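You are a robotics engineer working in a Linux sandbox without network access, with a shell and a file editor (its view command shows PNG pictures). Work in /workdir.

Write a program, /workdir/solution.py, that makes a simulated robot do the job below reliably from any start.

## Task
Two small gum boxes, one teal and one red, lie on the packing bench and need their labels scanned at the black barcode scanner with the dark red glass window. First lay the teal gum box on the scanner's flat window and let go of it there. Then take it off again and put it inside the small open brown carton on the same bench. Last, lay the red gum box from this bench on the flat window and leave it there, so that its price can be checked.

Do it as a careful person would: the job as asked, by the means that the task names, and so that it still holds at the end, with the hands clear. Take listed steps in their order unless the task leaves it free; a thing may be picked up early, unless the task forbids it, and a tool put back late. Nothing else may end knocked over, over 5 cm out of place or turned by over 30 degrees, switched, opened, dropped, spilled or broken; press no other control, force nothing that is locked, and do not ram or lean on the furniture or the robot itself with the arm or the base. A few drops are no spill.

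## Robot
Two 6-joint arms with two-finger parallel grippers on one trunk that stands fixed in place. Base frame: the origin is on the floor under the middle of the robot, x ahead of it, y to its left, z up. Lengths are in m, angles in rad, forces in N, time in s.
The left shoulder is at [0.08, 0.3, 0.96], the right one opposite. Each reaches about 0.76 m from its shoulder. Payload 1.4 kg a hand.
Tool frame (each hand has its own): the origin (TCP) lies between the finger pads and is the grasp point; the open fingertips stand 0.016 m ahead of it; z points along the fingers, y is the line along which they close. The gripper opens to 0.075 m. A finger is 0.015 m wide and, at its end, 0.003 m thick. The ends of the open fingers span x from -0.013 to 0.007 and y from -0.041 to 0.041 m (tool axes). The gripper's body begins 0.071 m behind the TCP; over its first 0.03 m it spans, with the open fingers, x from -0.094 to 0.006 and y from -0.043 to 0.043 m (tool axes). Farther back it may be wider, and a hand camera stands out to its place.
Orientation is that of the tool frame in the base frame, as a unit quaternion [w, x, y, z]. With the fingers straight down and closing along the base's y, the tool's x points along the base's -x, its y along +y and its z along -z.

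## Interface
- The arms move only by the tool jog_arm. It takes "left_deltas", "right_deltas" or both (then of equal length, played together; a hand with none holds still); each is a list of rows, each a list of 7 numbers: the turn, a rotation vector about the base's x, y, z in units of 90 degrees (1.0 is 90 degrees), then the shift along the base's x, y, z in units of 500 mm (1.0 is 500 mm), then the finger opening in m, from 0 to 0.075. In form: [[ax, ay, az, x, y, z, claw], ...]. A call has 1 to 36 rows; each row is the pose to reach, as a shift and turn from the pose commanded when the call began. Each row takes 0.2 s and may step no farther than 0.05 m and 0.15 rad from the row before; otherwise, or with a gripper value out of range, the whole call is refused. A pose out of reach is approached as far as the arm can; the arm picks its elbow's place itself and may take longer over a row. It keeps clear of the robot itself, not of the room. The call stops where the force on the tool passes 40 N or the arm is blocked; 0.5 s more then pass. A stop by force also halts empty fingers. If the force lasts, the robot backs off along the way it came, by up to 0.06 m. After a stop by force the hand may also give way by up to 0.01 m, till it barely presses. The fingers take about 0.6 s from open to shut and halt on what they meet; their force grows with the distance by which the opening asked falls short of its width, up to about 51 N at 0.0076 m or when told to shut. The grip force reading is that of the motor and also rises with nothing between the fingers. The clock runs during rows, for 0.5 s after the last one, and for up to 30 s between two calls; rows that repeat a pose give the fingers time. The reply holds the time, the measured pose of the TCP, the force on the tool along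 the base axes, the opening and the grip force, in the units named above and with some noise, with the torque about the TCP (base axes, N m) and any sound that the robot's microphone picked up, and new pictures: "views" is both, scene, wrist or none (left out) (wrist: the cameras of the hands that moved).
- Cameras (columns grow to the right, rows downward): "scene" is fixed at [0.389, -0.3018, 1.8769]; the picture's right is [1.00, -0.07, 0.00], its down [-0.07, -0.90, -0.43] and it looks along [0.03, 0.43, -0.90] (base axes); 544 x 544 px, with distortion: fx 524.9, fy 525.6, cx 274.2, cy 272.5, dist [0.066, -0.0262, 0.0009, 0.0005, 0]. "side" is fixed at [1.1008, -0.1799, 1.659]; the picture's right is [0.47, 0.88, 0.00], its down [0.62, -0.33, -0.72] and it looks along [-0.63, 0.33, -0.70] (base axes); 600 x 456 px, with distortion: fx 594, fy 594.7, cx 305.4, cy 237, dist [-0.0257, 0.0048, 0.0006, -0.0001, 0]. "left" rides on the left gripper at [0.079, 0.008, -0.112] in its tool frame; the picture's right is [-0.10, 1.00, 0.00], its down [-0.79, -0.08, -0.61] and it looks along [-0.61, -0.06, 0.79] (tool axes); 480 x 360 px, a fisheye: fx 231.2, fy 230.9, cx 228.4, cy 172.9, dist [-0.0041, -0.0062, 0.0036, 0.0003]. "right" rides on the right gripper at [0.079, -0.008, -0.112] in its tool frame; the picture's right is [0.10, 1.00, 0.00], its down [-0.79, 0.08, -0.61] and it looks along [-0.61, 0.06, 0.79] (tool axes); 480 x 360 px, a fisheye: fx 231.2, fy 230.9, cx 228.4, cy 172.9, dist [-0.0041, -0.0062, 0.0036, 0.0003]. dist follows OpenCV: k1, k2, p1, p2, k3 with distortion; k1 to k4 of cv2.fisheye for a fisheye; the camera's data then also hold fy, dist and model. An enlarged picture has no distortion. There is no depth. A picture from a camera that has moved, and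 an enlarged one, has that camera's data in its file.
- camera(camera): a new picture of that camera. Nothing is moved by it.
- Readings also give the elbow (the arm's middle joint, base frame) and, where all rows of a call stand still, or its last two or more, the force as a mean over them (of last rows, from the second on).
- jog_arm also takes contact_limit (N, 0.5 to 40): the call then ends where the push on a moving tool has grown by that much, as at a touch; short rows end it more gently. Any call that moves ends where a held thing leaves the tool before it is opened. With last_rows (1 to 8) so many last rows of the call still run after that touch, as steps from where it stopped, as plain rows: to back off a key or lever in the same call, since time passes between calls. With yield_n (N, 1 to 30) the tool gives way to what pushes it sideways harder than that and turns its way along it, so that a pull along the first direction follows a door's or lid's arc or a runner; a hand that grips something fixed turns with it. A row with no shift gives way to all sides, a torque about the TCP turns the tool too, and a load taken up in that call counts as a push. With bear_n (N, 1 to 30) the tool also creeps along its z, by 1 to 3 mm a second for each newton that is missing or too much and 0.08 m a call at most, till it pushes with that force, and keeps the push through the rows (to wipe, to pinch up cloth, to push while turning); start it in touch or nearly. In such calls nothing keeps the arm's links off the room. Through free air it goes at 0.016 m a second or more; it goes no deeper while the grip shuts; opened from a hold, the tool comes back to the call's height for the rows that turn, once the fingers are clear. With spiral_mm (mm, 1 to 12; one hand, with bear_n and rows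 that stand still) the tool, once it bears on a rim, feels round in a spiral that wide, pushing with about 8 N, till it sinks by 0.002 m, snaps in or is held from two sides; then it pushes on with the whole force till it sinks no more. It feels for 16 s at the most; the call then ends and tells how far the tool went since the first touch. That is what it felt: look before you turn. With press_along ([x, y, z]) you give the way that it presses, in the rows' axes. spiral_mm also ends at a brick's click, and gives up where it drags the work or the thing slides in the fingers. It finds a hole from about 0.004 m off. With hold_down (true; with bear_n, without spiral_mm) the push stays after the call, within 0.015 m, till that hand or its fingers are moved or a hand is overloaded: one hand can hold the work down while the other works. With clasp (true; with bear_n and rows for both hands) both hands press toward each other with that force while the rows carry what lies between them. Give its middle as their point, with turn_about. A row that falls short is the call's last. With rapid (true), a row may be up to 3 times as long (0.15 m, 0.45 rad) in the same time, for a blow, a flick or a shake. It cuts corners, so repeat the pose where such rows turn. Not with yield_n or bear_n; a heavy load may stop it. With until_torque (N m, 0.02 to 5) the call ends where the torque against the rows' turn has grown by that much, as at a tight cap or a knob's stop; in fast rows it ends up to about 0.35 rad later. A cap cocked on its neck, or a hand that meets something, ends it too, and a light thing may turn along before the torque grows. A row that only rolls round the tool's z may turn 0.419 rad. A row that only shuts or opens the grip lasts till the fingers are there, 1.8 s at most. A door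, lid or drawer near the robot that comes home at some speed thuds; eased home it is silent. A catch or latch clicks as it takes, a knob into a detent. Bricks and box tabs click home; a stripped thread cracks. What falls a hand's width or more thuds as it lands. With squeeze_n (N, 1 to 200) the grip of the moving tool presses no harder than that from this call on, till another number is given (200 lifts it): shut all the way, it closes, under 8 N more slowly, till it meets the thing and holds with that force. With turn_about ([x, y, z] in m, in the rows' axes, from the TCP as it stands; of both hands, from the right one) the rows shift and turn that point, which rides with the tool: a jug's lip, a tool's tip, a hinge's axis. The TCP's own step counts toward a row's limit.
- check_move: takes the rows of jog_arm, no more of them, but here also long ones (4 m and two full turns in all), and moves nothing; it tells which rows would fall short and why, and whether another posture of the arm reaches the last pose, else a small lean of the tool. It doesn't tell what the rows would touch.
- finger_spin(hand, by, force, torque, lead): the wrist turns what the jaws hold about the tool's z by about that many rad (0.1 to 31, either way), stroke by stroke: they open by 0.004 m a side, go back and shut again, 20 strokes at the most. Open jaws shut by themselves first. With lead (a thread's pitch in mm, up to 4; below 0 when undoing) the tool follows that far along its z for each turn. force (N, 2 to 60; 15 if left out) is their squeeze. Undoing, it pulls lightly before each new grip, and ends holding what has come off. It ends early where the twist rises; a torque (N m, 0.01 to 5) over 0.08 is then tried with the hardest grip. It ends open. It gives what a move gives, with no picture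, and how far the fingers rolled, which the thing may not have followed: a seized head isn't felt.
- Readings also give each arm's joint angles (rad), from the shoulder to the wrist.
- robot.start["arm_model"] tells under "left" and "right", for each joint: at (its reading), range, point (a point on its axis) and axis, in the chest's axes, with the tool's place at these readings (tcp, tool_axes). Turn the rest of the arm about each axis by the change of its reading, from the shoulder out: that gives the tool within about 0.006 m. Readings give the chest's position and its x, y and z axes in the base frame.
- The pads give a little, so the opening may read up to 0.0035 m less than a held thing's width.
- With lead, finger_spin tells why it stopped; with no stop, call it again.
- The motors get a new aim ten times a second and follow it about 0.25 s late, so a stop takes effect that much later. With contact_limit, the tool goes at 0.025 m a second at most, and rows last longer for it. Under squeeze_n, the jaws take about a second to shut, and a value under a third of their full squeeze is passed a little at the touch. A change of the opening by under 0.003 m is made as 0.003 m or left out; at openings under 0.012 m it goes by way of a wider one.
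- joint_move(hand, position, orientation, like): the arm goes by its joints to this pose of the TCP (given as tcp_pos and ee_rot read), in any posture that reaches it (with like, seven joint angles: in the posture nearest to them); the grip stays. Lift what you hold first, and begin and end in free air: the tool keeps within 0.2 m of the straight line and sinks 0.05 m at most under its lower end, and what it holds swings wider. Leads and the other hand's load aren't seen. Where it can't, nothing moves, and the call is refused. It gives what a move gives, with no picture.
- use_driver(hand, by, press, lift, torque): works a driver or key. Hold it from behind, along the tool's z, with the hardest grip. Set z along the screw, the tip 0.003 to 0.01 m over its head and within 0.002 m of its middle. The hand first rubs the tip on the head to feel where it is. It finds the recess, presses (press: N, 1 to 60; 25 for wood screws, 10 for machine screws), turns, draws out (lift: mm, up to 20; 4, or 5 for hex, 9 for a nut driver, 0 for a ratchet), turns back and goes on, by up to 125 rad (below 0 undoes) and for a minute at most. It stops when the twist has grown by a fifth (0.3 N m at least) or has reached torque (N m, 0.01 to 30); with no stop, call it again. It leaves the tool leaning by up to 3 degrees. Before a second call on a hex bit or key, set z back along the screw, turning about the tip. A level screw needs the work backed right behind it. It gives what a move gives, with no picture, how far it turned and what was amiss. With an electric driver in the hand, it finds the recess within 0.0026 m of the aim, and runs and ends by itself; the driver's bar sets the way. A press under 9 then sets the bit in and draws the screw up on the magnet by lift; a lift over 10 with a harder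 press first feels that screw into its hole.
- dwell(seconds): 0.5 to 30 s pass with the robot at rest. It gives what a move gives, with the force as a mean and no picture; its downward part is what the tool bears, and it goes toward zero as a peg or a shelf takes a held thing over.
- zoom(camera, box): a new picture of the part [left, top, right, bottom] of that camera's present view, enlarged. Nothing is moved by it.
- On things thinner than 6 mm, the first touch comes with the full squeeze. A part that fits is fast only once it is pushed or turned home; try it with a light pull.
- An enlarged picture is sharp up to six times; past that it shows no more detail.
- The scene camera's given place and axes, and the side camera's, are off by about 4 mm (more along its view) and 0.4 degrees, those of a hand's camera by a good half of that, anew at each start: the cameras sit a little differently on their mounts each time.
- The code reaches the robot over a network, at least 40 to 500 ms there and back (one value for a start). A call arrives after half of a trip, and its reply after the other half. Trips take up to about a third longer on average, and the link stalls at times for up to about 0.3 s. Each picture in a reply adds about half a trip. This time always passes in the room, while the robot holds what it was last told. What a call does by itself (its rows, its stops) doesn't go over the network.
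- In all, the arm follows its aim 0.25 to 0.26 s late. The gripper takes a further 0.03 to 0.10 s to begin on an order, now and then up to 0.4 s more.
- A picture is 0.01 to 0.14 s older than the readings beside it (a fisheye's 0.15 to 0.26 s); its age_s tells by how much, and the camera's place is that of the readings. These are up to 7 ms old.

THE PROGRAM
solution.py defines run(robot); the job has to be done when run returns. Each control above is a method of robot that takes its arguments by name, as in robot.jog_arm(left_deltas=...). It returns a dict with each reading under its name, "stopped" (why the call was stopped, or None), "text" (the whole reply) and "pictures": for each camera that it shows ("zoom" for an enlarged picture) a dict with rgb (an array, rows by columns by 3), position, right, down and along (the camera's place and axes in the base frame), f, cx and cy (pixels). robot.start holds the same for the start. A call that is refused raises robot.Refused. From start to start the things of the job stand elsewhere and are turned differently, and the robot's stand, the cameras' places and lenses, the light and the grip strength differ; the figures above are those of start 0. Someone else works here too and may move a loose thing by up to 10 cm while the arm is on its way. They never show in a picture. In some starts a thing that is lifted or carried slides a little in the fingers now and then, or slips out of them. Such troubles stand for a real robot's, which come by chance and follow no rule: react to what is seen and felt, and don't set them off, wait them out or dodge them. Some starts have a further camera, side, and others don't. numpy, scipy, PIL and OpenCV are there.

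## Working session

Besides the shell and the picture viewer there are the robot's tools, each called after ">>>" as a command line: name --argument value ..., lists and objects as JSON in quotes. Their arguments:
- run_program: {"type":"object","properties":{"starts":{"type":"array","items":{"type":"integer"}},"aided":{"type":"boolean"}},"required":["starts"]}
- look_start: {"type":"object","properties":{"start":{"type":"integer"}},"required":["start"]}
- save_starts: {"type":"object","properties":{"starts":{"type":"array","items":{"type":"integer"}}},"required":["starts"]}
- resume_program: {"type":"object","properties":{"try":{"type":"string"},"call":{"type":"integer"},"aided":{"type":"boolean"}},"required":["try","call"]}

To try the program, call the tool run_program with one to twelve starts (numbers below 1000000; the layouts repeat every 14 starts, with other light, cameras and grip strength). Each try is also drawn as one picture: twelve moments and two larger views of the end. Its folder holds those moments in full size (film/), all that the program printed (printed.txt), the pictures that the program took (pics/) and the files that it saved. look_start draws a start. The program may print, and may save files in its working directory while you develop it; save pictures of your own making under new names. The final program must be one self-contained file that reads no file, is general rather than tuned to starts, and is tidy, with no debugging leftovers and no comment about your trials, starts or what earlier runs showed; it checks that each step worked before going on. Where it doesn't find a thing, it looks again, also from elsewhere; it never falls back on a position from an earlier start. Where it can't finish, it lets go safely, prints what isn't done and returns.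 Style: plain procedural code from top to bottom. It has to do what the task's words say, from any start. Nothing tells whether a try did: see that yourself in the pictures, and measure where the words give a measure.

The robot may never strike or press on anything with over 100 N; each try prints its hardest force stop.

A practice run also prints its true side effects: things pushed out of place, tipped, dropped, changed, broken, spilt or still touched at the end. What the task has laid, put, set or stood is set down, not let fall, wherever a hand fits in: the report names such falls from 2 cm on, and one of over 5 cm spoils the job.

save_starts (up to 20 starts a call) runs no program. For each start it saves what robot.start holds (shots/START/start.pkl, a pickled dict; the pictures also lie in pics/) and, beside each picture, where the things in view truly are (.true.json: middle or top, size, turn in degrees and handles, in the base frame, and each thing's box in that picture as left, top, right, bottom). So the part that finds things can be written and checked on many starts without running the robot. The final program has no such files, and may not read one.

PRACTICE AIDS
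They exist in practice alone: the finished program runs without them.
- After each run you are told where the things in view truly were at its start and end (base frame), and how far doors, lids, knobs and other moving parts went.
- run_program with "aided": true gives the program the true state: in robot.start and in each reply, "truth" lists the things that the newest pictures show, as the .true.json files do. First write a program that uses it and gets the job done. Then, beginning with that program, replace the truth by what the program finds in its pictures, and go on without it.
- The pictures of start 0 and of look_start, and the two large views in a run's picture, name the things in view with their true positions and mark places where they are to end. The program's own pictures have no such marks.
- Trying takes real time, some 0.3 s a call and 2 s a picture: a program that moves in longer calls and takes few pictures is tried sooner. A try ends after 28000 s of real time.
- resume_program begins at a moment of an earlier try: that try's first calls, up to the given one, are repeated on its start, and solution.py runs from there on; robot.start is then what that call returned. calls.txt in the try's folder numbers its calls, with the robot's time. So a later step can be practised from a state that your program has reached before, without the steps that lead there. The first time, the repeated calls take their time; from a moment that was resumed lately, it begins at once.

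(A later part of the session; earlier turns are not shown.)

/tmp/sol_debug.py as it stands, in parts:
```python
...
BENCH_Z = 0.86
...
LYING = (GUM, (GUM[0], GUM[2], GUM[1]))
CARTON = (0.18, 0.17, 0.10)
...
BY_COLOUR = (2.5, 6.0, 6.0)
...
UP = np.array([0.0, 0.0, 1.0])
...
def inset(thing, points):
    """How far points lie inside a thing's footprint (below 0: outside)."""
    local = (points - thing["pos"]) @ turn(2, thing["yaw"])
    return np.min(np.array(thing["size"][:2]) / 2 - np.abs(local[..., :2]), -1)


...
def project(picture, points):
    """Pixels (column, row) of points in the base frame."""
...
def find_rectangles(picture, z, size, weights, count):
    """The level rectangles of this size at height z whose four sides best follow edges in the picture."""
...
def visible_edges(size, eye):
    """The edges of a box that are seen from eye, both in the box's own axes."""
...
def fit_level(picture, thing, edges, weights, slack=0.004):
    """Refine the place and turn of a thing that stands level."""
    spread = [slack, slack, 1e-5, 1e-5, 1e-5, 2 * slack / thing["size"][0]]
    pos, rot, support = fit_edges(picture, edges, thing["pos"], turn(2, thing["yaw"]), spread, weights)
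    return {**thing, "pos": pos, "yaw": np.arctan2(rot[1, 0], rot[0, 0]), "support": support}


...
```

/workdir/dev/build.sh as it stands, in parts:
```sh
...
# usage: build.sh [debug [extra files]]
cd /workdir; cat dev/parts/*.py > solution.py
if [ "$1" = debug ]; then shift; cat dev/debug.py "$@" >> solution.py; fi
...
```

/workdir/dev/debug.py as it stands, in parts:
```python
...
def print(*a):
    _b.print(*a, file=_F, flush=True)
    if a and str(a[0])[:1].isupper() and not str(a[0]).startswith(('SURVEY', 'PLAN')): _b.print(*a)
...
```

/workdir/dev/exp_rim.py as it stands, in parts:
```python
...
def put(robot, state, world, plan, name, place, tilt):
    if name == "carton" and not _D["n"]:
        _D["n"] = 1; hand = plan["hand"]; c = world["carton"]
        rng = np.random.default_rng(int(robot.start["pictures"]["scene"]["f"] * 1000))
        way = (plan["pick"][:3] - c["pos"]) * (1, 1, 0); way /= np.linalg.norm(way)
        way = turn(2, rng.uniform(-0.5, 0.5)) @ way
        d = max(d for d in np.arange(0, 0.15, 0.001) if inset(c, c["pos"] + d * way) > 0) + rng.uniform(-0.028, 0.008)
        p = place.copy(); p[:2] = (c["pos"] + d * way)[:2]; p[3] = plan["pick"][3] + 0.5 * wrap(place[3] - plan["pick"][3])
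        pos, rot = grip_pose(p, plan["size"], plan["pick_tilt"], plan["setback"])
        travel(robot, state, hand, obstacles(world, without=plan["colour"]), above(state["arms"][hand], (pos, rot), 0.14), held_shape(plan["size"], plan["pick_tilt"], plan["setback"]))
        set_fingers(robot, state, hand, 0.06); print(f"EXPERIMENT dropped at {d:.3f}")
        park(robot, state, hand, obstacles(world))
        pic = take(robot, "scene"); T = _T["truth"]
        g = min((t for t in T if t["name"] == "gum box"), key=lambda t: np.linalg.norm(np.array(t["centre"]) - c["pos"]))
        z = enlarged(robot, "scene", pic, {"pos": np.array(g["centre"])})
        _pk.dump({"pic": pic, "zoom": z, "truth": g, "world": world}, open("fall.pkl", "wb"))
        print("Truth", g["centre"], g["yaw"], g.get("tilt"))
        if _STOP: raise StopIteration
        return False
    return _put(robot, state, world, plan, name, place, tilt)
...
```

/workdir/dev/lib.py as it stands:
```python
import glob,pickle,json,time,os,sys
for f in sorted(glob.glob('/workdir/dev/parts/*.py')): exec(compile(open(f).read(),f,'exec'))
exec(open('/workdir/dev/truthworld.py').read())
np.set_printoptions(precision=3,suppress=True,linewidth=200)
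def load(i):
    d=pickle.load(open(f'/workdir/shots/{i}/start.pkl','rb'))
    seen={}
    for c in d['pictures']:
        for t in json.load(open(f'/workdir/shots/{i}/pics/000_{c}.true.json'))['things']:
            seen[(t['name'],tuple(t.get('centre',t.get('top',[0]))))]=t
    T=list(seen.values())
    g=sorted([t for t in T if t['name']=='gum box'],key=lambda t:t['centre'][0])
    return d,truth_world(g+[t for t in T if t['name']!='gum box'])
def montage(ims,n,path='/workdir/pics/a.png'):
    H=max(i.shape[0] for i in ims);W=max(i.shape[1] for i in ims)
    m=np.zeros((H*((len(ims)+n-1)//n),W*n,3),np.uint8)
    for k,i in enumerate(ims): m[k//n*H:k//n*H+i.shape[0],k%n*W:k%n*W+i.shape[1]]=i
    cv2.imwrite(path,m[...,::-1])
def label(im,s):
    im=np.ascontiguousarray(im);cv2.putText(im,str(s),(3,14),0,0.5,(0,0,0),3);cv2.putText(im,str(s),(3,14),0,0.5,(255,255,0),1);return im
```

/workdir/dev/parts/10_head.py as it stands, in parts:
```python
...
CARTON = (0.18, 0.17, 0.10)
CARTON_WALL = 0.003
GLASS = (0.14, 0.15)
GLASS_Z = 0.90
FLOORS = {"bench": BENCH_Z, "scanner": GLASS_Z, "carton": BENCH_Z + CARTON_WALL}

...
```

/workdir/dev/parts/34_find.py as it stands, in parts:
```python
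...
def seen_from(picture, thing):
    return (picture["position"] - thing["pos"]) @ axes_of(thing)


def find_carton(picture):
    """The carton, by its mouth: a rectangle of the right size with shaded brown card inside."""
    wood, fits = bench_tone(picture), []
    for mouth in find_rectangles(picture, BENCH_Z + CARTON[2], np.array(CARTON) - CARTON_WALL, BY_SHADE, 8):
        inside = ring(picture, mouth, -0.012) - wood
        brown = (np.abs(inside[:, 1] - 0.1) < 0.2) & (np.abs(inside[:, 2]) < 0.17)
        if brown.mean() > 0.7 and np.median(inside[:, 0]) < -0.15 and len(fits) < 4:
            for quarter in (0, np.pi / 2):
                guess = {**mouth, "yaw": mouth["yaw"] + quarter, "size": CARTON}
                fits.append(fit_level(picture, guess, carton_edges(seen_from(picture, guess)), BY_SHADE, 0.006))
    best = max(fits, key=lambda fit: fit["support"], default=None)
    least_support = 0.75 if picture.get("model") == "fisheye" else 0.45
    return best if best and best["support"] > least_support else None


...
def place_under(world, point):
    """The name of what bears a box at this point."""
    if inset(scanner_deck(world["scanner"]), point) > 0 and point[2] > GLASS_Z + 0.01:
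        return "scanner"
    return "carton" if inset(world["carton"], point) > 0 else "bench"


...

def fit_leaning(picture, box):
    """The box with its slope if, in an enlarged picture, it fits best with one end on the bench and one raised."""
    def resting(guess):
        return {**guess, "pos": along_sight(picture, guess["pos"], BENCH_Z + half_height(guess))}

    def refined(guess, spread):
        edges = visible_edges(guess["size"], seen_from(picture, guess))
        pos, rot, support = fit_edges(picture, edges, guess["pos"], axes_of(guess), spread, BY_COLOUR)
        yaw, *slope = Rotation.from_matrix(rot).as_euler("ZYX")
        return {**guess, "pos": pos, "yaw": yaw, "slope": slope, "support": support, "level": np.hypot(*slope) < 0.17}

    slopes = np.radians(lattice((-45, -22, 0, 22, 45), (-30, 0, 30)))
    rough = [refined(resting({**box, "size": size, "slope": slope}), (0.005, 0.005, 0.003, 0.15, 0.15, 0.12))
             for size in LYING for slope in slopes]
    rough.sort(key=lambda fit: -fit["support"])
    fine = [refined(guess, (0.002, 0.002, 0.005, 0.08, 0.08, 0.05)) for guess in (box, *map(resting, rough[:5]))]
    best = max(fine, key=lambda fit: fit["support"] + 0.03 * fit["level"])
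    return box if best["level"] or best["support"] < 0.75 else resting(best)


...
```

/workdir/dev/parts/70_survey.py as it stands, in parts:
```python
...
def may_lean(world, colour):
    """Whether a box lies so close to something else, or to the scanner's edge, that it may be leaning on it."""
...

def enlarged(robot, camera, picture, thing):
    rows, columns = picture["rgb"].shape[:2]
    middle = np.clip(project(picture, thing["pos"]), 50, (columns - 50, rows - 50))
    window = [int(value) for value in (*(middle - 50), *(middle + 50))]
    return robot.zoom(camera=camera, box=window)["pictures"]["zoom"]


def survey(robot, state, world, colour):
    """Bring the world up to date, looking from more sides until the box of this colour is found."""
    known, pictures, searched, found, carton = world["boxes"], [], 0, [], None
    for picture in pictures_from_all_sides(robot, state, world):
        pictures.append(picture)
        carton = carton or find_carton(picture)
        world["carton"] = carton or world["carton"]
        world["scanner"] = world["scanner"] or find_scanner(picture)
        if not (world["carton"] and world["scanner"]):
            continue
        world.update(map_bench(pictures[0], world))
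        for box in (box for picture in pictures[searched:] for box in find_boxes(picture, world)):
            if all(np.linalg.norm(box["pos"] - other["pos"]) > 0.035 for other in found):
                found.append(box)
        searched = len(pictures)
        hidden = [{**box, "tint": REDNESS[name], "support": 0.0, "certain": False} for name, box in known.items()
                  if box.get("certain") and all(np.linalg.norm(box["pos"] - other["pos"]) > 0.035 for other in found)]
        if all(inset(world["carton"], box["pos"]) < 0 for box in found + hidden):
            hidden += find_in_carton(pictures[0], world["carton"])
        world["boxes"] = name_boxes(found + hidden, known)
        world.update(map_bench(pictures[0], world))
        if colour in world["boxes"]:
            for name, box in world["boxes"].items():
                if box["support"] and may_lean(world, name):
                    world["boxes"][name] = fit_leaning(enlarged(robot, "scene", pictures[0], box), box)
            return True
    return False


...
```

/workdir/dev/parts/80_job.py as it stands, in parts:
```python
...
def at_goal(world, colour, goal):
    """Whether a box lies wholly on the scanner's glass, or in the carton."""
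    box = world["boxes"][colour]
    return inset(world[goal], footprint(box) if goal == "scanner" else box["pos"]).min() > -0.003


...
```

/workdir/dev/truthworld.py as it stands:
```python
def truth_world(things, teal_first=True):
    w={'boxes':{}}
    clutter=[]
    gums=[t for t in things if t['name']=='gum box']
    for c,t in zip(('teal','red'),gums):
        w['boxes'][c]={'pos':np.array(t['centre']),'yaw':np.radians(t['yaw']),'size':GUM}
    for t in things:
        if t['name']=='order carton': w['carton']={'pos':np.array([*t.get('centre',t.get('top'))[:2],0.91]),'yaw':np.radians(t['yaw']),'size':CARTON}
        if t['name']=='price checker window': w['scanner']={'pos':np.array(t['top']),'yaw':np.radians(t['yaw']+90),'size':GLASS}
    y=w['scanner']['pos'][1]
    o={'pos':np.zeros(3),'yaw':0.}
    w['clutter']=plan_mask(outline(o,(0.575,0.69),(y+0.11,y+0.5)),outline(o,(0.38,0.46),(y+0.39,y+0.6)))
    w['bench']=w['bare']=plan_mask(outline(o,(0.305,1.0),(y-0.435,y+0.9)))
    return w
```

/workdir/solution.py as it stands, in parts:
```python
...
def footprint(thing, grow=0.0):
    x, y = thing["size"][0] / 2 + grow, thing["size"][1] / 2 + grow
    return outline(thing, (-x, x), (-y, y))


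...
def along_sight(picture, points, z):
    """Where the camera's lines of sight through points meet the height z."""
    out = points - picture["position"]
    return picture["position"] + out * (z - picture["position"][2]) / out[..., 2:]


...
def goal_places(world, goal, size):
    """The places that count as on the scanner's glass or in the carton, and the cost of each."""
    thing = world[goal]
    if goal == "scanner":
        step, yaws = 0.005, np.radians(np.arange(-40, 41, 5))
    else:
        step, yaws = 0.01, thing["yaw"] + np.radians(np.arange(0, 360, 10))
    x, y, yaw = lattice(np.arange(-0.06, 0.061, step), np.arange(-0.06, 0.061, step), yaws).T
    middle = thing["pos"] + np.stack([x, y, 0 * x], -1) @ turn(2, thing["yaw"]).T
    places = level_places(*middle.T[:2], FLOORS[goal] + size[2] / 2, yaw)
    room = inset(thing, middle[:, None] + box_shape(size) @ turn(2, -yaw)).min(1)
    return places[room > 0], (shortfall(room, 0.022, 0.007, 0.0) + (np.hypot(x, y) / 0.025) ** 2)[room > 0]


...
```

>>> run_program --starts '[228,229,230,231,232,233,234,235,236,237,238,239]' --aided true

```text
start 228: the program ran to its end; ended at 90 s after 38 calls; force stops 0; side effects: none; picture: runs/027_start228/film.png
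truly, at the start (base frame, m): gum box middle [0.402, -0.066, 0.875], turned 46.0 degrees; price checker window top [0.772, 0.085, 0.9], turned -86.0 degrees; order carton top [0.444, -0.267, 0.863], turned -84.0 degrees; gum box middle [0.532, -0.068, 0.875], turned 77.0 degrees; biscuit pack middle [0.42, 0.55, 0.891], turned -90.0 degrees; order carton middle [0.444, -0.267, 0.91], turned -84.0 degrees; turkish delight box middle [0.63, 0.28, 0.88], turned -90.0 degrees; turkish delight box middle [0.63, 0.48, 0.88], turned -90.0 degrees
truly, at the end (base frame, m): gum box middle [0.393, -0.189, 0.975], turned 25.0 degrees; price checker window top [0.772, 0.085, 0.9], turned -86.0 degrees; order carton top [0.444, -0.267, 0.863], turned -84.0 degrees; gum box middle [0.532, -0.068, 0.875], turned 77.0 degrees; biscuit pack middle [0.42, 0.55, 0.891], turned -90.0 degrees; order carton middle [0.444, -0.267, 0.91], turned -84.0 degrees; hazelnut spread tub middle [0.42, 0.75, 0.88], turned -90.0 degrees; turkish delight box middle [0.63, 0.48, 0.88], turned -90.0 degrees; turkish delight box middle [0.63, 0.28, 0.88], turned -90.0 degrees; open coffee pouch middle [0.65, 0.67, 0.875], turned -90.0 degrees
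The teal box is not where it was seen.
The right hand stopped: stopped in row 7 (right hand): the held thing left the tool; the commanded pose is now the measured one
EXPERIMENT dropped at 0.082
Truth [0.393, -0.189, 0.975] 25.0 0

start 229: the program ran to its end; ended at 76 s after 26 calls; force stops 0; side effects: none; picture: runs/027_start229/film.png
truly, at the start (base frame, m): gum box middle [0.351, 0.134, 0.875], turned 72.0 degrees; price checker window top [0.772, 0.185, 0.9], turned -86.0 degrees; order carton top [0.42, -0.169, 0.863], turned -72.0 degrees; gum box middle [0.537, 0.053, 0.875], turned -37.0 degrees; order carton middle [0.42, -0.169, 0.91], turned -72.0 degrees; turkish delight box middle [0.63, 0.38, 0.88], turned -90.0 degrees; biscuit pack middle [0.42, 0.65, 0.891], turned -90.0 degrees; turkish delight box middle [0.63, 0.58, 0.88], turned -90.0 degrees; date coder power switch middle [0.803, 0.41, 0.886], turned to 0.0 degrees (shut 0.0, open 90.0)
truly, at the end (base frame, m): gum box middle [0.38, -0.132, 0.884], turned -150.0 degrees; price checker window top [0.772, 0.185, 0.9], turned -86.0 degrees; order carton top [0.42, -0.17, 0.863], turned -72.0 degrees; gum box middle [0.537, 0.053, 0.875], turned -37.0 degrees; biscuit pack middle [0.42, 0.65, 0.891], turned -90.0 degrees; order carton middle [0.42, -0.17, 0.91], turned -72.0 degrees; turkish delight box middle [0.63, 0.38, 0.88], turned -90.0 degrees; turkish delight box middle [0.63, 0.58, 0.88], turned -90.0 degrees
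truly, parts that move: date coder power switch turns from 0 (shut) to 90 (open) degrees: 0 at the start, 0 to 0 on the way, 0 at the end
The teal box is not where it was seen.
EXPERIMENT dropped at 0.093
Truth [0.38, -0.132, 0.884] -150.0 90

start 230: the program ran to its end; ended at 44 s after 20 calls; force stops 0; side effects: none; picture: runs/027_start230/film.png
truly, at the start (base frame, m): gum box middle [0.35, 0.166, 0.875], turned -74.0 degrees; price checker window top [0.772, 0.285, 0.9], turned -86.0 degrees; order carton top [0.519, -0.037, 0.863], turned -129.0 degrees; gum box middle [0.486, 0.288, 0.875], turned 70.0 degrees; order carton middle [0.519, -0.037, 0.91], turned -129.0 degrees; turkish delight box middle [0.63, 0.48, 0.88], turned -90.0 degrees; turkish delight box middle [0.63, 0.68, 0.88], turned -90.0 degrees
truly, at the end (base frame, m): gum box middle [0.353, 0.145, 0.88], turned -70.0 degrees; price checker window top [0.772, 0.285, 0.9], turned -86.0 degrees; order carton top [0.519, -0.037, 0.863], turned -129.0 degrees; gum box middle [0.486, 0.288, 0.875], turned 70.0 degrees; biscuit pack middle [0.42, 0.75, 0.891], turned -90.0 degrees; turkish delight box middle [0.63, 0.48, 0.88], turned -90.0 degrees
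The left hand stopped: stopped in row 6 (left hand): the held thing left the tool; the commanded pose is now the measured one
EXPERIMENT dropped at 0.104
Truth [0.353, 0.145, 0.88] -70.0 90

start 231: the program ran to its end; ended at 94 s after 49 calls; force stops 0; side effects: none; picture: runs/027_start231/film.png
truly, at the start (base frame, m): gum box middle [0.432, 0.138, 0.875], turned -3.0 degrees; price checker window top [0.772, 0.185, 0.9], turned -86.0 degrees; order carton top [0.551, -0.139, 0.863], turned -102.0 degrees; gum box middle [0.586, 0.141, 0.875], turned -35.0 degrees; order carton middle [0.551, -0.139, 0.91], turned -102.0 degrees; turkish delight box middle [0.63, 0.38, 0.88], turned -90.0 degrees; biscuit pack middle [0.42, 0.65, 0.891], turned -90.0 degrees; turkish delight box middle [0.63, 0.58, 0.88], turned -90.0 degrees; date coder power switch middle [0.803, 0.41, 0.886], turned to 0.0 degrees (shut 0.0, open 90.0)
truly, at the end (base frame, m): gum box middle [0.496, 0.075, 0.88], turned -67.0 degrees; price checker window top [0.772, 0.185, 0.9], turned -86.0 degrees; order carton top [0.551, -0.139, 0.863], turned -102.0 degrees; gum box middle [0.586, 0.141, 0.875], turned -35.0 degrees; biscuit pack middle [0.42, 0.65, 0.891], turned -90.0 degrees; turkish delight box middle [0.63, 0.38, 0.88], turned -90.0 degrees; turkish delight box middle [0.63, 0.58, 0.88], turned -90.0 degrees
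truly, parts that move: date coder power switch turns from 0 (shut) to 90 (open) degrees: 0 at the start, 0 to 0 on the way, 0 at the end
EXPERIMENT dropped at 0.114
Truth [0.496, 0.075, 0.88] -67.0 90

start 232: the program ran to its end; ended at 47 s after 20 calls; force stops 0; side effects: bench gum doesn't lie flat; picture: runs/027_start232/film.png
truly, at the start (base frame, m): gum box middle [0.382, 0.116, 0.875], turned -18.0 degrees; price checker window top [0.772, 0.285, 0.9], turned -86.0 degrees; order carton top [0.481, -0.055, 0.863], turned -111.0 degrees; gum box middle [0.435, 0.264, 0.875], turned 105.0 degrees; order carton middle [0.481, -0.055, 0.91], turned -111.0 degrees; turkish delight box middle [0.63, 0.48, 0.88], turned -90.0 degrees
truly, at the end (base frame, m): gum box middle [0.4, 0.035, 0.902], turned -21.0 degrees; price checker window top [0.772, 0.285, 0.9], turned -86.0 degrees; order carton top [0.481, -0.055, 0.863], turned -111.0 degrees; gum box middle [0.435, 0.264, 0.875], turned 105.0 degrees; biscuit pack middle [0.42, 0.75, 0.891], turned -90.0 degrees; turkish delight box middle [0.63, 0.48, 0.88], turned -90.0 degrees
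EXPERIMENT dropped at 0.086
Truth [0.4, 0.035, 0.902] -21.0 90

start 233: the program ran to its end; ended at 43 s after 20 calls; force stops 0; side effects: none; picture: runs/027_start233/film.png
truly, at the start (base frame, m): gum box middle [0.359, 0.058, 0.875], turned -23.0 degrees; price checker window top [0.772, 0.185, 0.9], turned -86.0 degrees; order carton top [0.388, -0.157, 0.863], turned -2.0 degrees; gum box middle [0.516, 0.032, 0.875], turned 169.0 degrees; order carton middle [0.388, -0.157, 0.91], turned -2.0 degrees; turkish delight box middle [0.63, 0.38, 0.88], turned -90.0 degrees; biscuit pack middle [0.42, 0.65, 0.891], turned -90.0 degrees; turkish delight box middle [0.63, 0.58, 0.88], turned -90.0 degrees; date coder power switch middle [0.803, 0.41, 0.886], turned to 0.0 degrees (shut 0.0, open 90.0)
truly, at the end (base frame, m): gum box middle [0.36, -0.134, 0.879], turned 1.0 degrees; price checker window top [0.772, 0.185, 0.9], turned -86.0 degrees; order carton top [0.388, -0.157, 0.863], turned -2.0 degrees; gum box middle [0.516, 0.032, 0.875], turned 169.0 degrees; biscuit pack middle [0.42, 0.65, 0.891], turned -90.0 degrees; order carton middle [0.388, -0.157, 0.91], turned -2.0 degrees; turkish delight box middle [0.63, 0.38, 0.88], turned -90.0 degrees; turkish delight box middle [0.63, 0.58, 0.88], turned -90.0 degrees; hazelnut spread tub middle [0.42, 0.85, 0.88], turned -90.0 degrees
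truly, parts that move: date coder power switch turns from 0 (shut) to 90 (open) degrees: 0 at the start, 0 to 0 on the way, 0 at the end
EXPERIMENT dropped at 0.089
Truth [0.36, -0.134, 0.879] 1.0 180

start 234: the program crashed; ended at 76 s after 27 calls; force stops 0; side effects: none; picture: runs/027_start234/film.png
truly, at the start (base frame, m): gum box middle [0.365, 0.102, 0.875], turned 112.0 degrees; price checker window top [0.772, 0.185, 0.9], turned -86.0 degrees; order carton top [0.514, -0.131, 0.863], turned -16.0 degrees; gum box middle [0.548, 0.124, 0.875], turned 6.0 degrees; order carton middle [0.514, -0.131, 0.91], turned -16.0 degrees; turkish delight box middle [0.63, 0.38, 0.88], turned -90.0 degrees; biscuit pack middle [0.42, 0.65, 0.891], turned -90.0 degrees; turkish delight box middle [0.63, 0.58, 0.88], turned -90.0 degrees; date coder power switch middle [0.803, 0.41, 0.886], turned to 0.0 degrees (shut 0.0, open 90.0)
truly, at the end (base frame, m): 
truly, parts that move: date coder power switch turns from 0 (shut) to 90 (open) degrees: 0 at the start, 0 to 0 on the way, 0 at the end
The teal box is not where it was seen.
EXPERIMENT dropped at 0.092
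Traceback (most recent call last):
  File "solution.py", line 1244, in run
    try: _run2(robot)
         ~~~~~^^^^^^^
  File "solution.py", line 1215, in run
    try: _run(robot)
         ~~~~^^^^^^^
  File "solution.py", line 1171, in run
    if not do_step(robot, state, world, colour, goal):
           ~~~~~~~^^^^^^^^^^^^^^^^^^^^^^^^^^^^^^^^^^^
  File "solution.py", line 1157, in do_step
    set_down = transfer(robot, state, world, plan) and plan["target"] == goal
               ~~~~~~~~^^^^^^^^^^^^^^^^^^^^^^^^^^^
  File "solution.py", line 1125, in transfer
    and put(robot, state, world, plan, plan["target"], plan["put"], plan["put_tilt"]))
        ~~~^^^^^^^^^^^^^^^^^^^^^^^^^^^^^^^^^^^^^^^^^^^^^^^^^^^^^^^^^^^^^^^^^^^^^^^^^^
  File "solution.py", line 1235, in put
    g = min((t for t in T if t["name"] == "gum box"), key=lambda t: np.linalg.norm(np.array(t["centre"]) - c["pos"]))
ValueError: min() iterable argument is empty

start 235: the program ran to its end; ended at 55 s after 24 calls; force stops 0; side effects: none; picture: runs/027_start235/film.png
truly, at the start (base frame, m): gum box middle [0.378, 0.067, 0.875], turned 123.0 degrees; price checker window top [0.772, 0.185, 0.9], turned -86.0 degrees; order carton top [0.454, -0.165, 0.863], turned 160.0 degrees; gum box middle [0.534, 0.073, 0.875], turned -114.0 degrees; turkish delight box middle [0.63, 0.38, 0.88], turned -90.0 degrees; order carton middle [0.454, -0.165, 0.91], turned 160.0 degrees; biscuit pack middle [0.42, 0.65, 0.891], turned -90.0 degrees; turkish delight box middle [0.63, 0.58, 0.88], turned -90.0 degrees; date coder power switch middle [0.803, 0.41, 0.886], turned to 0.0 degrees (shut 0.0, open 90.0)
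truly, at the end (base frame, m): gum box middle [0.413, 0.04, 0.875], turned 110.0 degrees; price checker window top [0.772, 0.185, 0.9], turned -86.0 degrees; order carton top [0.454, -0.165, 0.863], turned 160.0 degrees; gum box middle [0.534, 0.073, 0.875], turned -114.0 degrees; biscuit pack middle [0.42, 0.65, 0.891], turned -90.0 degrees; order carton middle [0.454, -0.165, 0.91], turned 160.0 degrees; turkish delight box middle [0.63, 0.38, 0.88], turned -90.0 degrees; turkish delight box middle [0.63, 0.58, 0.88], turned -90.0 degrees
truly, parts that move: date coder power switch turns from 0 (shut) to 90 (open) degrees: 0 at the start, 0 to 0 on the way, 0 at the end
The right hand stopped: stopped in row 6 (right hand): the held thing left the tool; the commanded pose is now the measured one
EXPERIMENT dropped at 0.096
Truth [0.413, 0.04, 0.875] 110.0 0

start 236: the program ran to its end; ended at 74 s after 33 calls; force stops 0; side effects: none; picture: runs/027_start236/film.png
truly, at the start (base frame, m): gum box middle [0.34, 0.111, 0.875], turned 153.0 degrees; price checker window top [0.772, 0.235, 0.9], turned -86.0 degrees; order carton top [0.52, -0.093, 0.863], turned -90.0 degrees; gum box middle [0.473, 0.183, 0.875], turned -165.0 degrees; order carton middle [0.52, -0.093, 0.91], turned -90.0 degrees; turkish delight box middle [0.63, 0.43, 0.88], turned -90.0 degrees; biscuit pack middle [0.42, 0.7, 0.891], turned -90.0 degrees; turkish delight box middle [0.63, 0.63, 0.88], turned -90.0 degrees; date coder power switch middle [0.803, 0.46, 0.886], turned to 0.0 degrees (shut 0.0, open 90.0)
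truly, at the end (base frame, m): gum box middle [0.486, 0.064, 0.88], turned 175.0 degrees; price checker window top [0.772, 0.235, 0.9], turned -86.0 degrees; order carton top [0.52, -0.093, 0.863], turned -90.0 degrees; gum box middle [0.473, 0.183, 0.875], turned -165.0 degrees; biscuit pack middle [0.42, 0.7, 0.891], turned -90.0 degrees; turkish delight box middle [0.63, 0.43, 0.88], turned -90.0 degrees; turkish delight box middle [0.63, 0.63, 0.88], turned -90.0 degrees
truly, parts that move: date coder power switch turns from 0 (shut) to 90 (open) degrees: 0 at the start, 0 to 0 on the way, 0 at the end
The right hand stopped: stopped in row 6 (right hand): the held thing left the tool; the commanded pose is now the measured one
EXPERIMENT dropped at 0.111
Truth [0.486, 0.064, 0.88] 175.0 90

start 237: the program ran to its end; ended at 81 s after 33 calls; force stops 0; side effects: none; picture: runs/027_start237/film.png
truly, at the start (base frame, m): gum box middle [0.352, 0.071, 0.875], turned 173.0 degrees; price checker window top [0.772, 0.185, 0.9], turned -86.0 degrees; order carton top [0.449, -0.143, 0.863], turned -162.0 degrees; gum box middle [0.45, 0.157, 0.875], turned -136.0 degrees; order carton middle [0.449, -0.143, 0.91], turned -162.0 degrees; turkish delight box middle [0.63, 0.38, 0.88], turned -90.0 degrees; biscuit pack middle [0.42, 0.65, 0.891], turned -90.0 degrees; turkish delight box middle [0.63, 0.58, 0.88], turned -90.0 degrees; date coder power switch middle [0.803, 0.41, 0.886], turned to 0.0 degrees (shut 0.0, open 90.0)
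truly, at the end (base frame, m): gum box middle [0.346, 0.071, 0.875], turned -168.0 degrees; price checker window top [0.772, 0.185, 0.9], turned -86.0 degrees; order carton top [0.449, -0.143, 0.863], turned -162.0 degrees; gum box middle [0.45, 0.157, 0.875], turned -136.0 degrees; biscuit pack middle [0.42, 0.65, 0.891], turned -90.0 degrees; order carton middle [0.449, -0.143, 0.91], turned -162.0 degrees; turkish delight box middle [0.63, 0.38, 0.88], turned -90.0 degrees; turkish delight box middle [0.63, 0.58, 0.88], turned -90.0 degrees
truly, parts that move: date coder power switch turns from 0 (shut) to 90 (open) degrees: 0 at the start, 0 to 0 on the way, 0 at the end
The right hand stopped: stopped in row 7 (right hand): the held thing left the tool; the commanded pose is now the measured one
The right hand stopped: stopped in row 6 (right hand): the held thing left the tool; the commanded pose is now the measured one
EXPERIMENT dropped at 0.068
Truth [0.346, 0.071, 0.875] -168.0 0

start 238: the program ran to its end; ended at 47 s after 20 calls; force stops 0; side effects: none; picture: runs/027_start238/film.png
truly, at the start (base frame, m): gum box middle [0.334, 0.095, 0.875], turned -61.0 degrees; price checker window top [0.772, 0.285, 0.9], turned -86.0 degrees; order carton top [0.534, -0.039, 0.863], turned -16.0 degrees; gum box middle [0.514, 0.197, 0.875], turned 127.0 degrees; order carton middle [0.534, -0.039, 0.91], turned -16.0 degrees; turkish delight box middle [0.63, 0.48, 0.88], turned -90.0 degrees; turkish delight box middle [0.63, 0.68, 0.88], turned -90.0 degrees
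truly, at the end (base frame, m): gum box middle [0.507, -0.042, 0.879], turned -87.0 degrees; price checker window top [0.772, 0.285, 0.9], turned -86.0 degrees; order carton top [0.534, -0.04, 0.863], turned -16.0 degrees; gum box middle [0.514, 0.197, 0.875], turned 127.0 degrees; biscuit pack middle [0.42, 0.75, 0.891], turned -90.0 degrees; turkish delight box middle [0.63, 0.48, 0.88], turned -90.0 degrees
EXPERIMENT dropped at 0.079
Truth [0.507, -0.042, 0.879] -87.0 180

start 239: the program ran to its end; ended at 45 s after 20 calls; force stops 0; side effects: none; picture: runs/027_start239/film.png
truly, at the start (base frame, m): gum box middle [0.38, 0.135, 0.875], turned -88.0 degrees; price checker window top [0.772, 0.285, 0.9], turned -86.0 degrees; order carton top [0.465, -0.072, 0.863], turned 90.0 degrees; gum box middle [0.569, 0.11, 0.875], turned 12.0 degrees; order carton middle [0.465, -0.072, 0.91], turned 90.0 degrees; turkish delight box middle [0.63, 0.48, 0.88], turned -90.0 degrees; turkish delight box middle [0.63, 0.68, 0.88], turned -90.0 degrees; biscuit pack middle [0.42, 0.75, 0.891], turned -90.0 degrees
truly, at the end (base frame, m): gum box middle [0.322, -0.044, 0.88], turned -91.0 degrees; price checker window top [0.772, 0.285, 0.9], turned -86.0 degrees; order carton top [0.465, -0.072, 0.863], turned 90.0 degrees; gum box middle [0.569, 0.11, 0.875], turned 12.0 degrees; biscuit pack middle [0.42, 0.75, 0.891], turned -90.0 degrees; turkish delight box middle [0.63, 0.48, 0.88], turned -90.0 degrees
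EXPERIMENT dropped at 0.100
Truth [0.322, -0.044, 0.88] -91.0 90
```

```bash
cd /workdir && tail -12 runs/027_start234/dbg.txt | cut -c1-200; tail -5 runs/027_start234/calls.txt | cut -c1-200; ls runs/027_start234/pics | tail -6; cat > /tmp/t5.py <<'E'
exec(open('/workdir/dev/lib.py').read())
L=pickle.load(open(f'/workdir/runs/027_start234/log.pkl','rb'))
ims=[label(e['pic']['rgb'],f"{i} {e['cam']} {len(e['truth'])}") for i,e in list(enumerate(L))[-2:]]
ims.append(cv2.imread(sorted(glob.glob('/workdir/runs/027_start234/film/*'))[-1])[...,::-1])
montage(ims,3)
E
python3 /tmp/t5.py
```

```text
      t=53 r n=2 aim [373 104 959] err [1 0 4] z 962.3 rot [ 0. -1. -0.] F [-6. -7. -4.] w 75.0 f 0
      t=54 r n=2 aim [373 104 959] err [1 0 4] z 962.3 rot [ 0. -1. -0.] F [-5. -8. -2.] w 75.0 f 0
      t=56 r n=6 aim [373 104 899] err [11 15  1] z 899.9 rot [ 3. -3.  0.] F [-6. -7. -5.] w 75.0 f 0
      t=58 r n=3 aim [363  92 898] err [ 0  1 -3] z 894.6 rot [-1.  0.  0.] F [7. 9. 2.] w 75.0 f 0
      t=59 r n=2 aim [371 101 898] err [0 1 3] z 900.8 rot [ 1. -0.  0.] F [-10. -11.  -4.] w 75.0 f 0
      t=62 r n=3 aim [371 101 898] err [3 5 0] z 897.7 rot [ 1. -1.  0.] F [4. 6. 2.] w 39.3 f 12
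      t=64 r n=7 aim [373 104 959] err [ 0 -1 -9] z 950.0 rot [-1.  1. -0.] F [5. 6. 2.] w 39.3 f 11
   PICK True
      t=68 r n=13 aim [ 433  -90 1024] err [-2  2 -6] z 1018.3 rot [-0.  1.  0.] F [4. 3. 3.] w 39.3 f 11
      t=69 r n=3 aim [ 433  -90 1024] err [-1  1 -5] z 1019.1 rot [-0.  1. -0.] F [4. 4. 2.] w 60.3 f 0
EXPERIMENT dropped at 0.092
      t=75 r n=27 aim [ 260 -460 1040] err [ 3 -1 -1] z 1039.1 rot [ 0. -0.  0.] F [ 3. -2.  2.] w 75.0 f 0
23 64.4 s jog_arm
24 67.7 s jog_arm
25 69.2 s jog_arm
26 75.2 s jog_arm
27 75.4 s camera
019_right.json
019_right.png
021_right.json
021_right.png
036_scene.json
036_scene.png
```

View /workdir/pics/a.png

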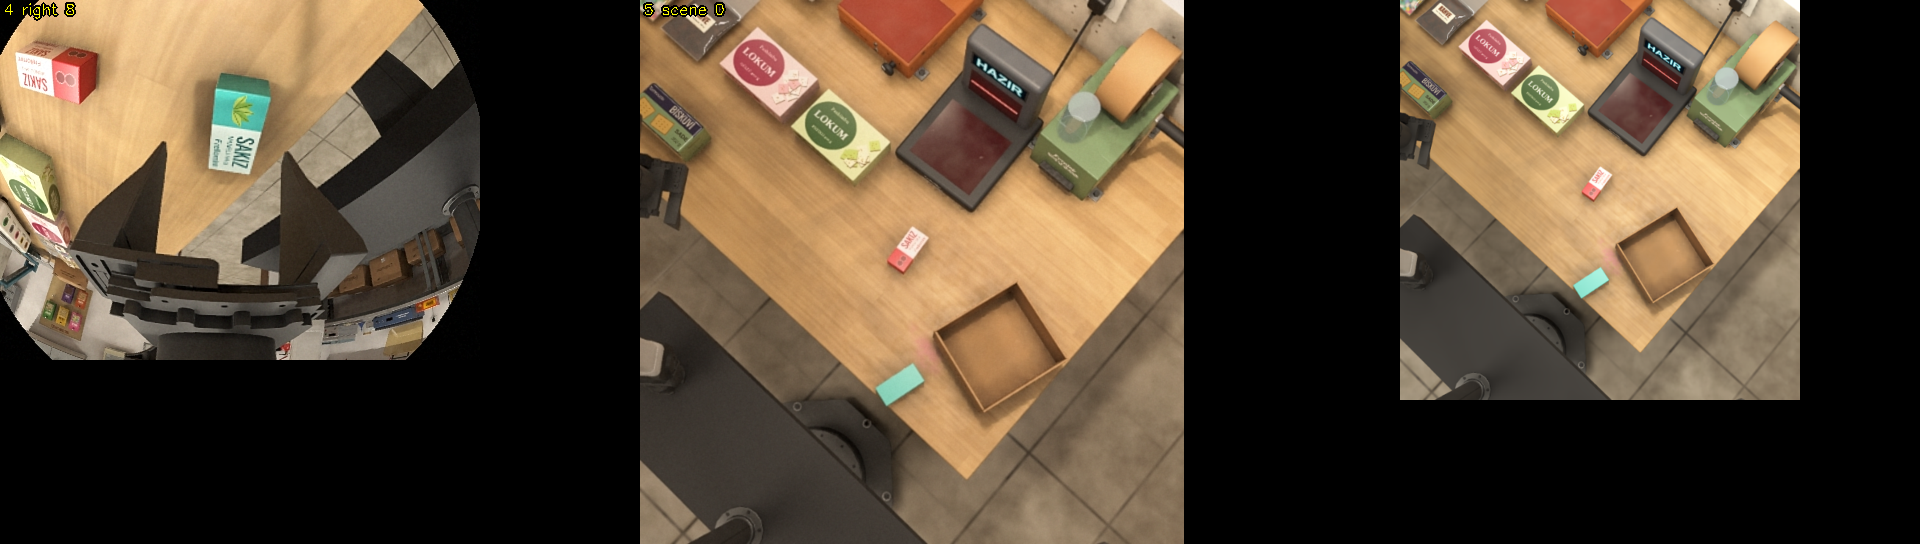

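```bash
cd /workdir && cat > /tmp/t6.py <<'E'
exec(open('/workdir/dev/lib.py').read())
RIM=BENCH_Z+CARTON[2]
def rimfits(picture, carton):
    fits=[]
    for size in LYING:
        for top in find_rectangles(picture, RIM + size[2], size, BY_COLOUR, 2):
            box = {**top, "pos": top["pos"] - size[2] / 2 * UP}
            fits.append(fit_level(picture, box, visible_edges(size, seen_from(picture, box)), BY_COLOUR, 0.003))
    return max(fits,key=lambda f:f['support'],default=None)
def show(tag,z,c,g):
    t=time.time();f=rimfits(z,c)
    print(tag,'truth',g['centre'],g['yaw'],g.get('tilt'),'->',f and (f['pos'].round(3),round(np.degrees(f['yaw'])),f['size'][2],round(float(f['support']),2),inset(c,f['pos']).round(3)),round(time.time()-t,1))
for f in sorted(glob.glob('/workdir/runs/027*/fall.pkl')):
    d=pickle.load(open(f,'rb'));show(f.split('/')[3],d['zoom'],d['world']['carton'],d['truth'])
for f in sorted(glob.glob('/workdir/runs/02[456]*/log.pkl')):
    L=pickle.load(open(f,'rb'));c=find_carton(L[0]['pic']);seen=set()
    for e in L:
        if e['cam']=='zoom':
            g=min((t for t in e['truth'] if t['name']=='gum box'),key=lambda t:np.linalg.norm(project(e['pic'],np.array(t['centre']))-np.array(e['pic']['rgb'].shape[:2])/2))
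            if inset(c,np.array(g['centre']))>-0.05 and tuple(g['centre']) not in seen: seen.add(tuple(g['centre']));show(f.split('/')[3],e['pic'],c,g)
E
python3 /tmp/t6.py
```

```text
027_start228 truth [0.393, -0.189, 0.975] 25.0 0 -> (array([ 0.386, -0.186,  0.975]), 25, 0.03, 0.89, np.float64(0.01)) 1.3
027_start229 truth [0.38, -0.132, 0.884] -150.0 90 -> (array([ 0.358, -0.114,  0.975]), 18, 0.03, 0.44, np.float64(0.023)) 1.2
027_start230 truth [0.353, 0.145, 0.88] -70.0 90 -> (array([0.39 , 0.117, 0.98 ]), 109, 0.04, 0.44, np.float64(-0.108)) 1.2
027_start231 truth [0.496, 0.075, 0.88] -67.0 90 -> (array([0.467, 0.058, 0.98 ]), 113, 0.04, 0.47, np.float64(-0.085)) 1.3
027_start232 truth [0.4, 0.035, 0.902] -21.0 90 -> (array([0.399, 0.068, 0.98 ]), 69, 0.04, 0.33, np.float64(-0.031)) 1.2
027_start233 truth [0.36, -0.134, 0.879] 1.0 180 -> (array([ 0.355, -0.129,  0.975]), 1, 0.03, 0.6, np.float64(0.047)) 1.4
027_start235 truth [0.413, 0.04, 0.875] 110.0 0 -> (array([0.393, 0.043, 0.98 ]), 110, 0.04, 0.57, np.float64(-0.089)) 1.3
027_start236 truth [0.486, 0.064, 0.88] 175.0 90 -> (array([0.474, 0.085, 0.98 ]), 175, 0.04, 0.48, np.float64(-0.099)) 1.3
027_start237 truth [0.346, 0.071, 0.875] -168.0 0 -> (array([0.345, 0.065, 0.98 ]), 12, 0.04, 0.59, np.float64(-0.145)) 1.3
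027_start238 truth [0.507, -0.042, 0.879] -87.0 180 -> (array([ 0.487, -0.044,  0.975]), 93, 0.03, 0.58, np.float64(0.053)) 1.3
027_start239 truth [0.322, -0.044, 0.88] -91.0 90 -> (array([ 0.319, -0.042,  0.98 ]), 90, 0.04, 0.62, np.float64(-0.051)) 1.2
025_start212 truth [0.53, -0.114, 0.879] -160.0 0 -> (array([ 0.515, -0.102,  0.98 ]), 21, 0.04, 0.51, np.float64(0.044)) 1.2
025_start213 truth [0.498, -0.056, 0.884] 112.0 90 -> (array([ 0.461, -0.056,  0.975]), 113, 0.03, 0.57, np.float64(0.017)) 1.2
025_start214 truth [0.408, -0.225, 0.879] 5.0 0 -> (array([ 0.39 , -0.197,  0.98 ]), 5, 0.04, 0.46, np.float64(0.029)) 1.3
025_start214 truth [0.442, -0.217, 0.879] -85.0 0 -> (array([ 0.426, -0.192,  0.975]), 95, 0.03, 0.57, np.float64(0.031)) 1.3
025_start215 truth [0.436, -0.152, 0.879] 38.0 180 -> (array([ 0.435, -0.16 ,  0.975]), 38, 0.03, 0.55, np.float64(0.062)) 1.3
025_start216 truth [0.51, -0.073, 0.879] -132.0 0 -> (array([ 0.513, -0.089,  0.975]), 48, 0.03, 0.64, np.float64(0.046)) 1.4
026_start222 truth [0.464, -0.018, 0.975] 0.0 0 -> (array([ 0.461, -0.017,  0.975]), -1, 0.03, 0.89, np.float64(0.017)) 1.2
026_start224 truth [0.487, 0.001, 0.879] 76.0 0 -> (array([ 0.481, -0.003,  0.975]), 76, 0.03, 0.54, np.float64(0.033)) 1.1
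```

```bash
cd /workdir && python3 - <<'E'
def rep(p,a,b):
    s=open(p).read(); assert s.count(a)==1,(p,a); open(p,'w').write(s.replace(a,b))
rep('dev/parts/10_head.py','''CARTON_WALL = 0.003
''','''CARTON_WALL = 0.003
RIM_Z = BENCH_Z + CARTON[2]
''')
rep('dev/parts/10_head.py','''"carton": BENCH_Z + CARTON_WALL}''','''"carton": BENCH_Z + CARTON_WALL, "rim": RIM_Z}''')
rep('dev/parts/34_find.py','''    """The name of what bears a box at this point."""
''','''    """The name of what bears a box at this point."""
    if point[2] > RIM_Z:
        return "rim"
''')
rep('dev/parts/34_find.py','''def fit_leaning(picture, box):''','''def fit_on_rim(picture, box, carton):
    """The box on top of the carton's rim, if an enlarged picture shows it as large as it would look there."""
    for size in LYING:
        for top in find_rectangles(picture, RIM_Z + size[2], size, BY_COLOUR, 2):
            guess = {**box, **top, "pos": top["pos"] - size[2] / 2 * UP}
            fit = fit_level(picture, guess, visible_edges(size, seen_from(picture, guess)), BY_COLOUR, 0.003)
            same = np.linalg.norm(along_sight(picture, fit["pos"], box["pos"][2]) - box["pos"]) < 0.04
            if same and fit["support"] > 0.78 and abs(inset(carton, fit["pos"])) < 0.035:
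                return fit
    return None


def fit_leaning(picture, box):''')
s=open('dev/parts/70_survey.py').read()
a=s.index('def enlarged(');b=s.index('def survey(')
s=s[:a]+'''def enlarged(robot, picture, thing):
    """An enlarged part of the scene camera's picture, round a thing."""
    rows, columns = picture["rgb"].shape[:2]
    middle = np.clip(project(picture, thing["pos"]), 50, (columns - 50, rows - 50))
    window = [int(value) for value in (*(middle - 50), *(middle + 50))]
    return robot.zoom(camera="scene", box=window)["pictures"]["zoom"]


def how_it_rests(robot, picture, world, colour):
    """A box as it truly rests: after a slip it may lie on the carton's rim, or lean on something."""
    box = world["boxes"][colour]
    leaning = box["support"] and may_lean(world, colour)
    if not leaning and inset(world["carton"], box["pos"]) < 0:
        return box
    zoom = enlarged(robot, picture, box)
    return fit_on_rim(zoom, box, world["carton"]) or (fit_leaning(zoom, box) if leaning else box)


'''+s[b:]
open('dev/parts/70_survey.py','w').write(s)
rep('dev/parts/70_survey.py','''            for name, box in world["boxes"].items():
                if box["support"] and may_lean(world, name):
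                    world["boxes"][name] = fit_leaning(enlarged(robot, "scene", pictures[0], box), box)
''','''            for name in world["boxes"]:
                world["boxes"][name] = how_it_rests(robot, pictures[0], world, name)
''')
rep('dev/parts/80_job.py','''    return inset(world[goal], footprint(box) if goal == "scanner" else box["pos"]).min() > -0.003
''','''    if goal == "scanner":
        return inset(world["scanner"], footprint(box)).min() > -0.003
    return place_under(world, box["pos"]) == "carton"
''')
import glob
for p in glob.glob('dev/parts/*.py'):
    s=open(p).read()
    if '10_head' not in p: open(p,'w').write(s.replace('BENCH_Z + CARTON[2]','RIM_Z'))
rep('dev/exp_rim.py','enlarged(robot, "scene", pic,','enlarged(robot, pic,')
E
grep -n "RIM_Z" dev/parts/*.py | cut -c1-170; dev/build.sh; awk 'length>120' solution.py; dev/build.sh debug dev/exp_rim.py
```

```text
dev/parts/10_head.py:21:RIM_Z = BENCH_Z + CARTON[2]
dev/parts/10_head.py:24:FLOORS = {"bench": BENCH_Z, "scanner": GLASS_Z, "carton": BENCH_Z + CARTON_WALL, "rim": RIM_Z}
dev/parts/34_find.py:61:    for mouth in find_rectangles(picture, RIM_Z, np.array(CARTON) - CARTON_WALL, BY_SHADE, 8):
dev/parts/34_find.py:79:    if point[2] > RIM_Z:
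dev/parts/34_find.py:145:        for top in find_rectangles(picture, RIM_Z + size[2], size, BY_COLOUR, 2):
dev/parts/34_find.py:191:    fixed = plan_mask(shadow(picture, world["carton"], RIM_Z, 0.008),
dev/parts/50_plan.py:15:              (RIM_Z, walls),
dev/parts/60_move.py:87:    if pos[2] < RIM_Z + 0.04:
dev/parts/60_move.py:88:        straight(robot, state, hand, *above(arm, state["aim"][hand], RIM_Z + 0.05 - pos[2]), 0.02)
1203 solution.py
1273 solution.py
```

>>> run_program --starts '[228,232,239,229]' --aided true

```text
start 228: the program crashed; ended at 65 s after 22 calls; force stops 0; side effects: none; picture: runs/028_start228/film.png
truly, at the start (base frame, m): gum box middle [0.402, -0.066, 0.875], turned 46.0 degrees; price checker window top [0.772, 0.085, 0.9], turned -86.0 degrees; order carton top [0.444, -0.267, 0.863], turned -84.0 degrees; gum box middle [0.532, -0.068, 0.875], turned 77.0 degrees; biscuit pack middle [0.42, 0.55, 0.891], turned -90.0 degrees; order carton middle [0.444, -0.267, 0.91], turned -84.0 degrees; turkish delight box middle [0.63, 0.28, 0.88], turned -90.0 degrees; turkish delight box middle [0.63, 0.48, 0.88], turned -90.0 degrees
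truly, at the end (base frame, m): 
The teal box is not where it was seen.
EXPERIMENT dropped at 0.076
Traceback (most recent call last):
  File "solution.py", line 1271, in run
    try: _run2(robot)
         ~~~~~^^^^^^^
  File "solution.py", line 1242, in run
    try: _run(robot)
         ~~~~^^^^^^^
  File "solution.py", line 1198, in run
    if not do_step(robot, state, world, colour, goal):
           ~~~~~~~^^^^^^^^^^^^^^^^^^^^^^^^^^^^^^^^^^^
  File "solution.py", line 1184, in do_step
    set_down = transfer(robot, state, world, plan) and plan["target"] == goal
               ~~~~~~~~^^^^^^^^^^^^^^^^^^^^^^^^^^^
  File "solution.py", line 1150, in transfer
    and put(robot, state, world, plan, plan["target"], plan["put"], plan["put_tilt"]))
        ~~~^^^^^^^^^^^^^^^^^^^^^^^^^^^^^^^^^^^^^^^^^^^^^^^^^^^^^^^^^^^^^^^^^^^^^^^^^^
  File "solution.py", line 1262, in put
    g = min((t for t in T if t["name"] == "gum box"), key=lambda t: np.linalg.norm(np.array(t["centre"]) - c["pos"]))
ValueError: min() iterable argument is empty

start 232: the program ran to its end; ended at 167 s after 55 calls; force stops 0; side effects: bench gum doesn't lie flat; picture: runs/028_start232/film.png
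truly, at the start (base frame, m): gum box middle [0.382, 0.116, 0.875], turned -18.0 degrees; price checker window top [0.772, 0.285, 0.9], turned -86.0 degrees; order carton top [0.481, -0.055, 0.863], turned -111.0 degrees; gum box middle [0.435, 0.264, 0.875], turned 105.0 degrees; order carton middle [0.481, -0.055, 0.91], turned -111.0 degrees; turkish delight box middle [0.63, 0.48, 0.88], turned -90.0 degrees
truly, at the end (base frame, m): gum box middle [0.392, 0.04, 0.902], turned 161.0 degrees; price checker window top [0.772, 0.285, 0.9], turned -86.0 degrees; order carton top [0.467, -0.046, 0.863], turned -109.0 degrees; gum box middle [0.435, 0.264, 0.875], turned 105.0 degrees; biscuit pack middle [0.42, 0.75, 0.891], turned -90.0 degrees; turkish delight box middle [0.63, 0.48, 0.88], turned -90.0 degrees
EXPERIMENT dropped at 0.086
Truth [0.4, 0.037, 0.902] 159.0 90
The teal box is not where it was seen.
The teal box is not where it was seen.
The fingers don't get round the teal box.
The teal box lies in the carton.

start 239: the program ran to its end; ended at 103 s after 54 calls; force stops 0; side effects: none; picture: runs/028_start239/film.png
truly, at the start (base frame, m): gum box middle [0.38, 0.135, 0.875], turned -88.0 degrees; price checker window top [0.772, 0.285, 0.9], turned -86.0 degrees; order carton top [0.465, -0.072, 0.863], turned 90.0 degrees; gum box middle [0.569, 0.11, 0.875], turned 12.0 degrees; order carton middle [0.465, -0.072, 0.91], turned 90.0 degrees; turkish delight box middle [0.63, 0.48, 0.88], turned -90.0 degrees; turkish delight box middle [0.63, 0.68, 0.88], turned -90.0 degrees; biscuit pack middle [0.42, 0.75, 0.891], turned -90.0 degrees
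truly, at the end (base frame, m): gum box middle [0.456, -0.063, 0.879], turned -87.0 degrees; price checker window top [0.772, 0.285, 0.9], turned -86.0 degrees; order carton top [0.469, -0.072, 0.863], turned 90.0 degrees; gum box middle [0.569, 0.11, 0.875], turned 12.0 degrees; biscuit pack middle [0.42, 0.75, 0.891], turned -90.0 degrees; turkish delight box middle [0.63, 0.48, 0.88], turned -90.0 degrees
EXPERIMENT dropped at 0.100
Truth [0.39, 0.008, 0.975] -48.0 0
The teal box lies in the carton.

start 229: the program ran to its end; ended at 117 s after 40 calls; force stops 0; side effects: none; picture: runs/028_start229/film.png
truly, at the start (base frame, m): gum box middle [0.351, 0.134, 0.875], turned 72.0 degrees; price checker window top [0.772, 0.185, 0.9], turned -86.0 degrees; order carton top [0.42, -0.169, 0.863], turned -72.0 degrees; gum box middle [0.537, 0.053, 0.875], turned -37.0 degrees; order carton middle [0.42, -0.169, 0.91], turned -72.0 degrees; turkish delight box middle [0.63, 0.38, 0.88], turned -90.0 degrees; biscuit pack middle [0.42, 0.65, 0.891], turned -90.0 degrees; turkish delight box middle [0.63, 0.58, 0.88], turned -90.0 degrees; date coder power switch middle [0.803, 0.41, 0.886], turned to 0.0 degrees (shut 0.0, open 90.0)
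truly, at the end (base frame, m): gum box middle [0.458, -0.16, 0.879], turned -37.0 degrees; price checker window top [0.772, 0.185, 0.9], turned -86.0 degrees; order carton top [0.42, -0.169, 0.863], turned -72.0 degrees; gum box middle [0.537, 0.053, 0.875], turned -37.0 degrees; biscuit pack middle [0.42, 0.65, 0.891], turned -90.0 degrees; order carton middle [0.42, -0.169, 0.91], turned -72.0 degrees; turkish delight box middle [0.63, 0.38, 0.88], turned -90.0 degrees; turkish delight box middle [0.63, 0.58, 0.88], turned -90.0 degrees
truly, parts that move: date coder power switch turns from 0 (shut) to 90 (open) degrees: 0 at the start, 0 to 0 on the way, 0 at the end
The teal box is not where it was seen.
The right hand stopped: stopped in row 7 (right hand): the held thing left the tool; the commanded pose is now the measured one
EXPERIMENT dropped at 0.079
Truth [0.458, -0.16, 0.879] -37.0 180
The teal box lies in the carton.
```

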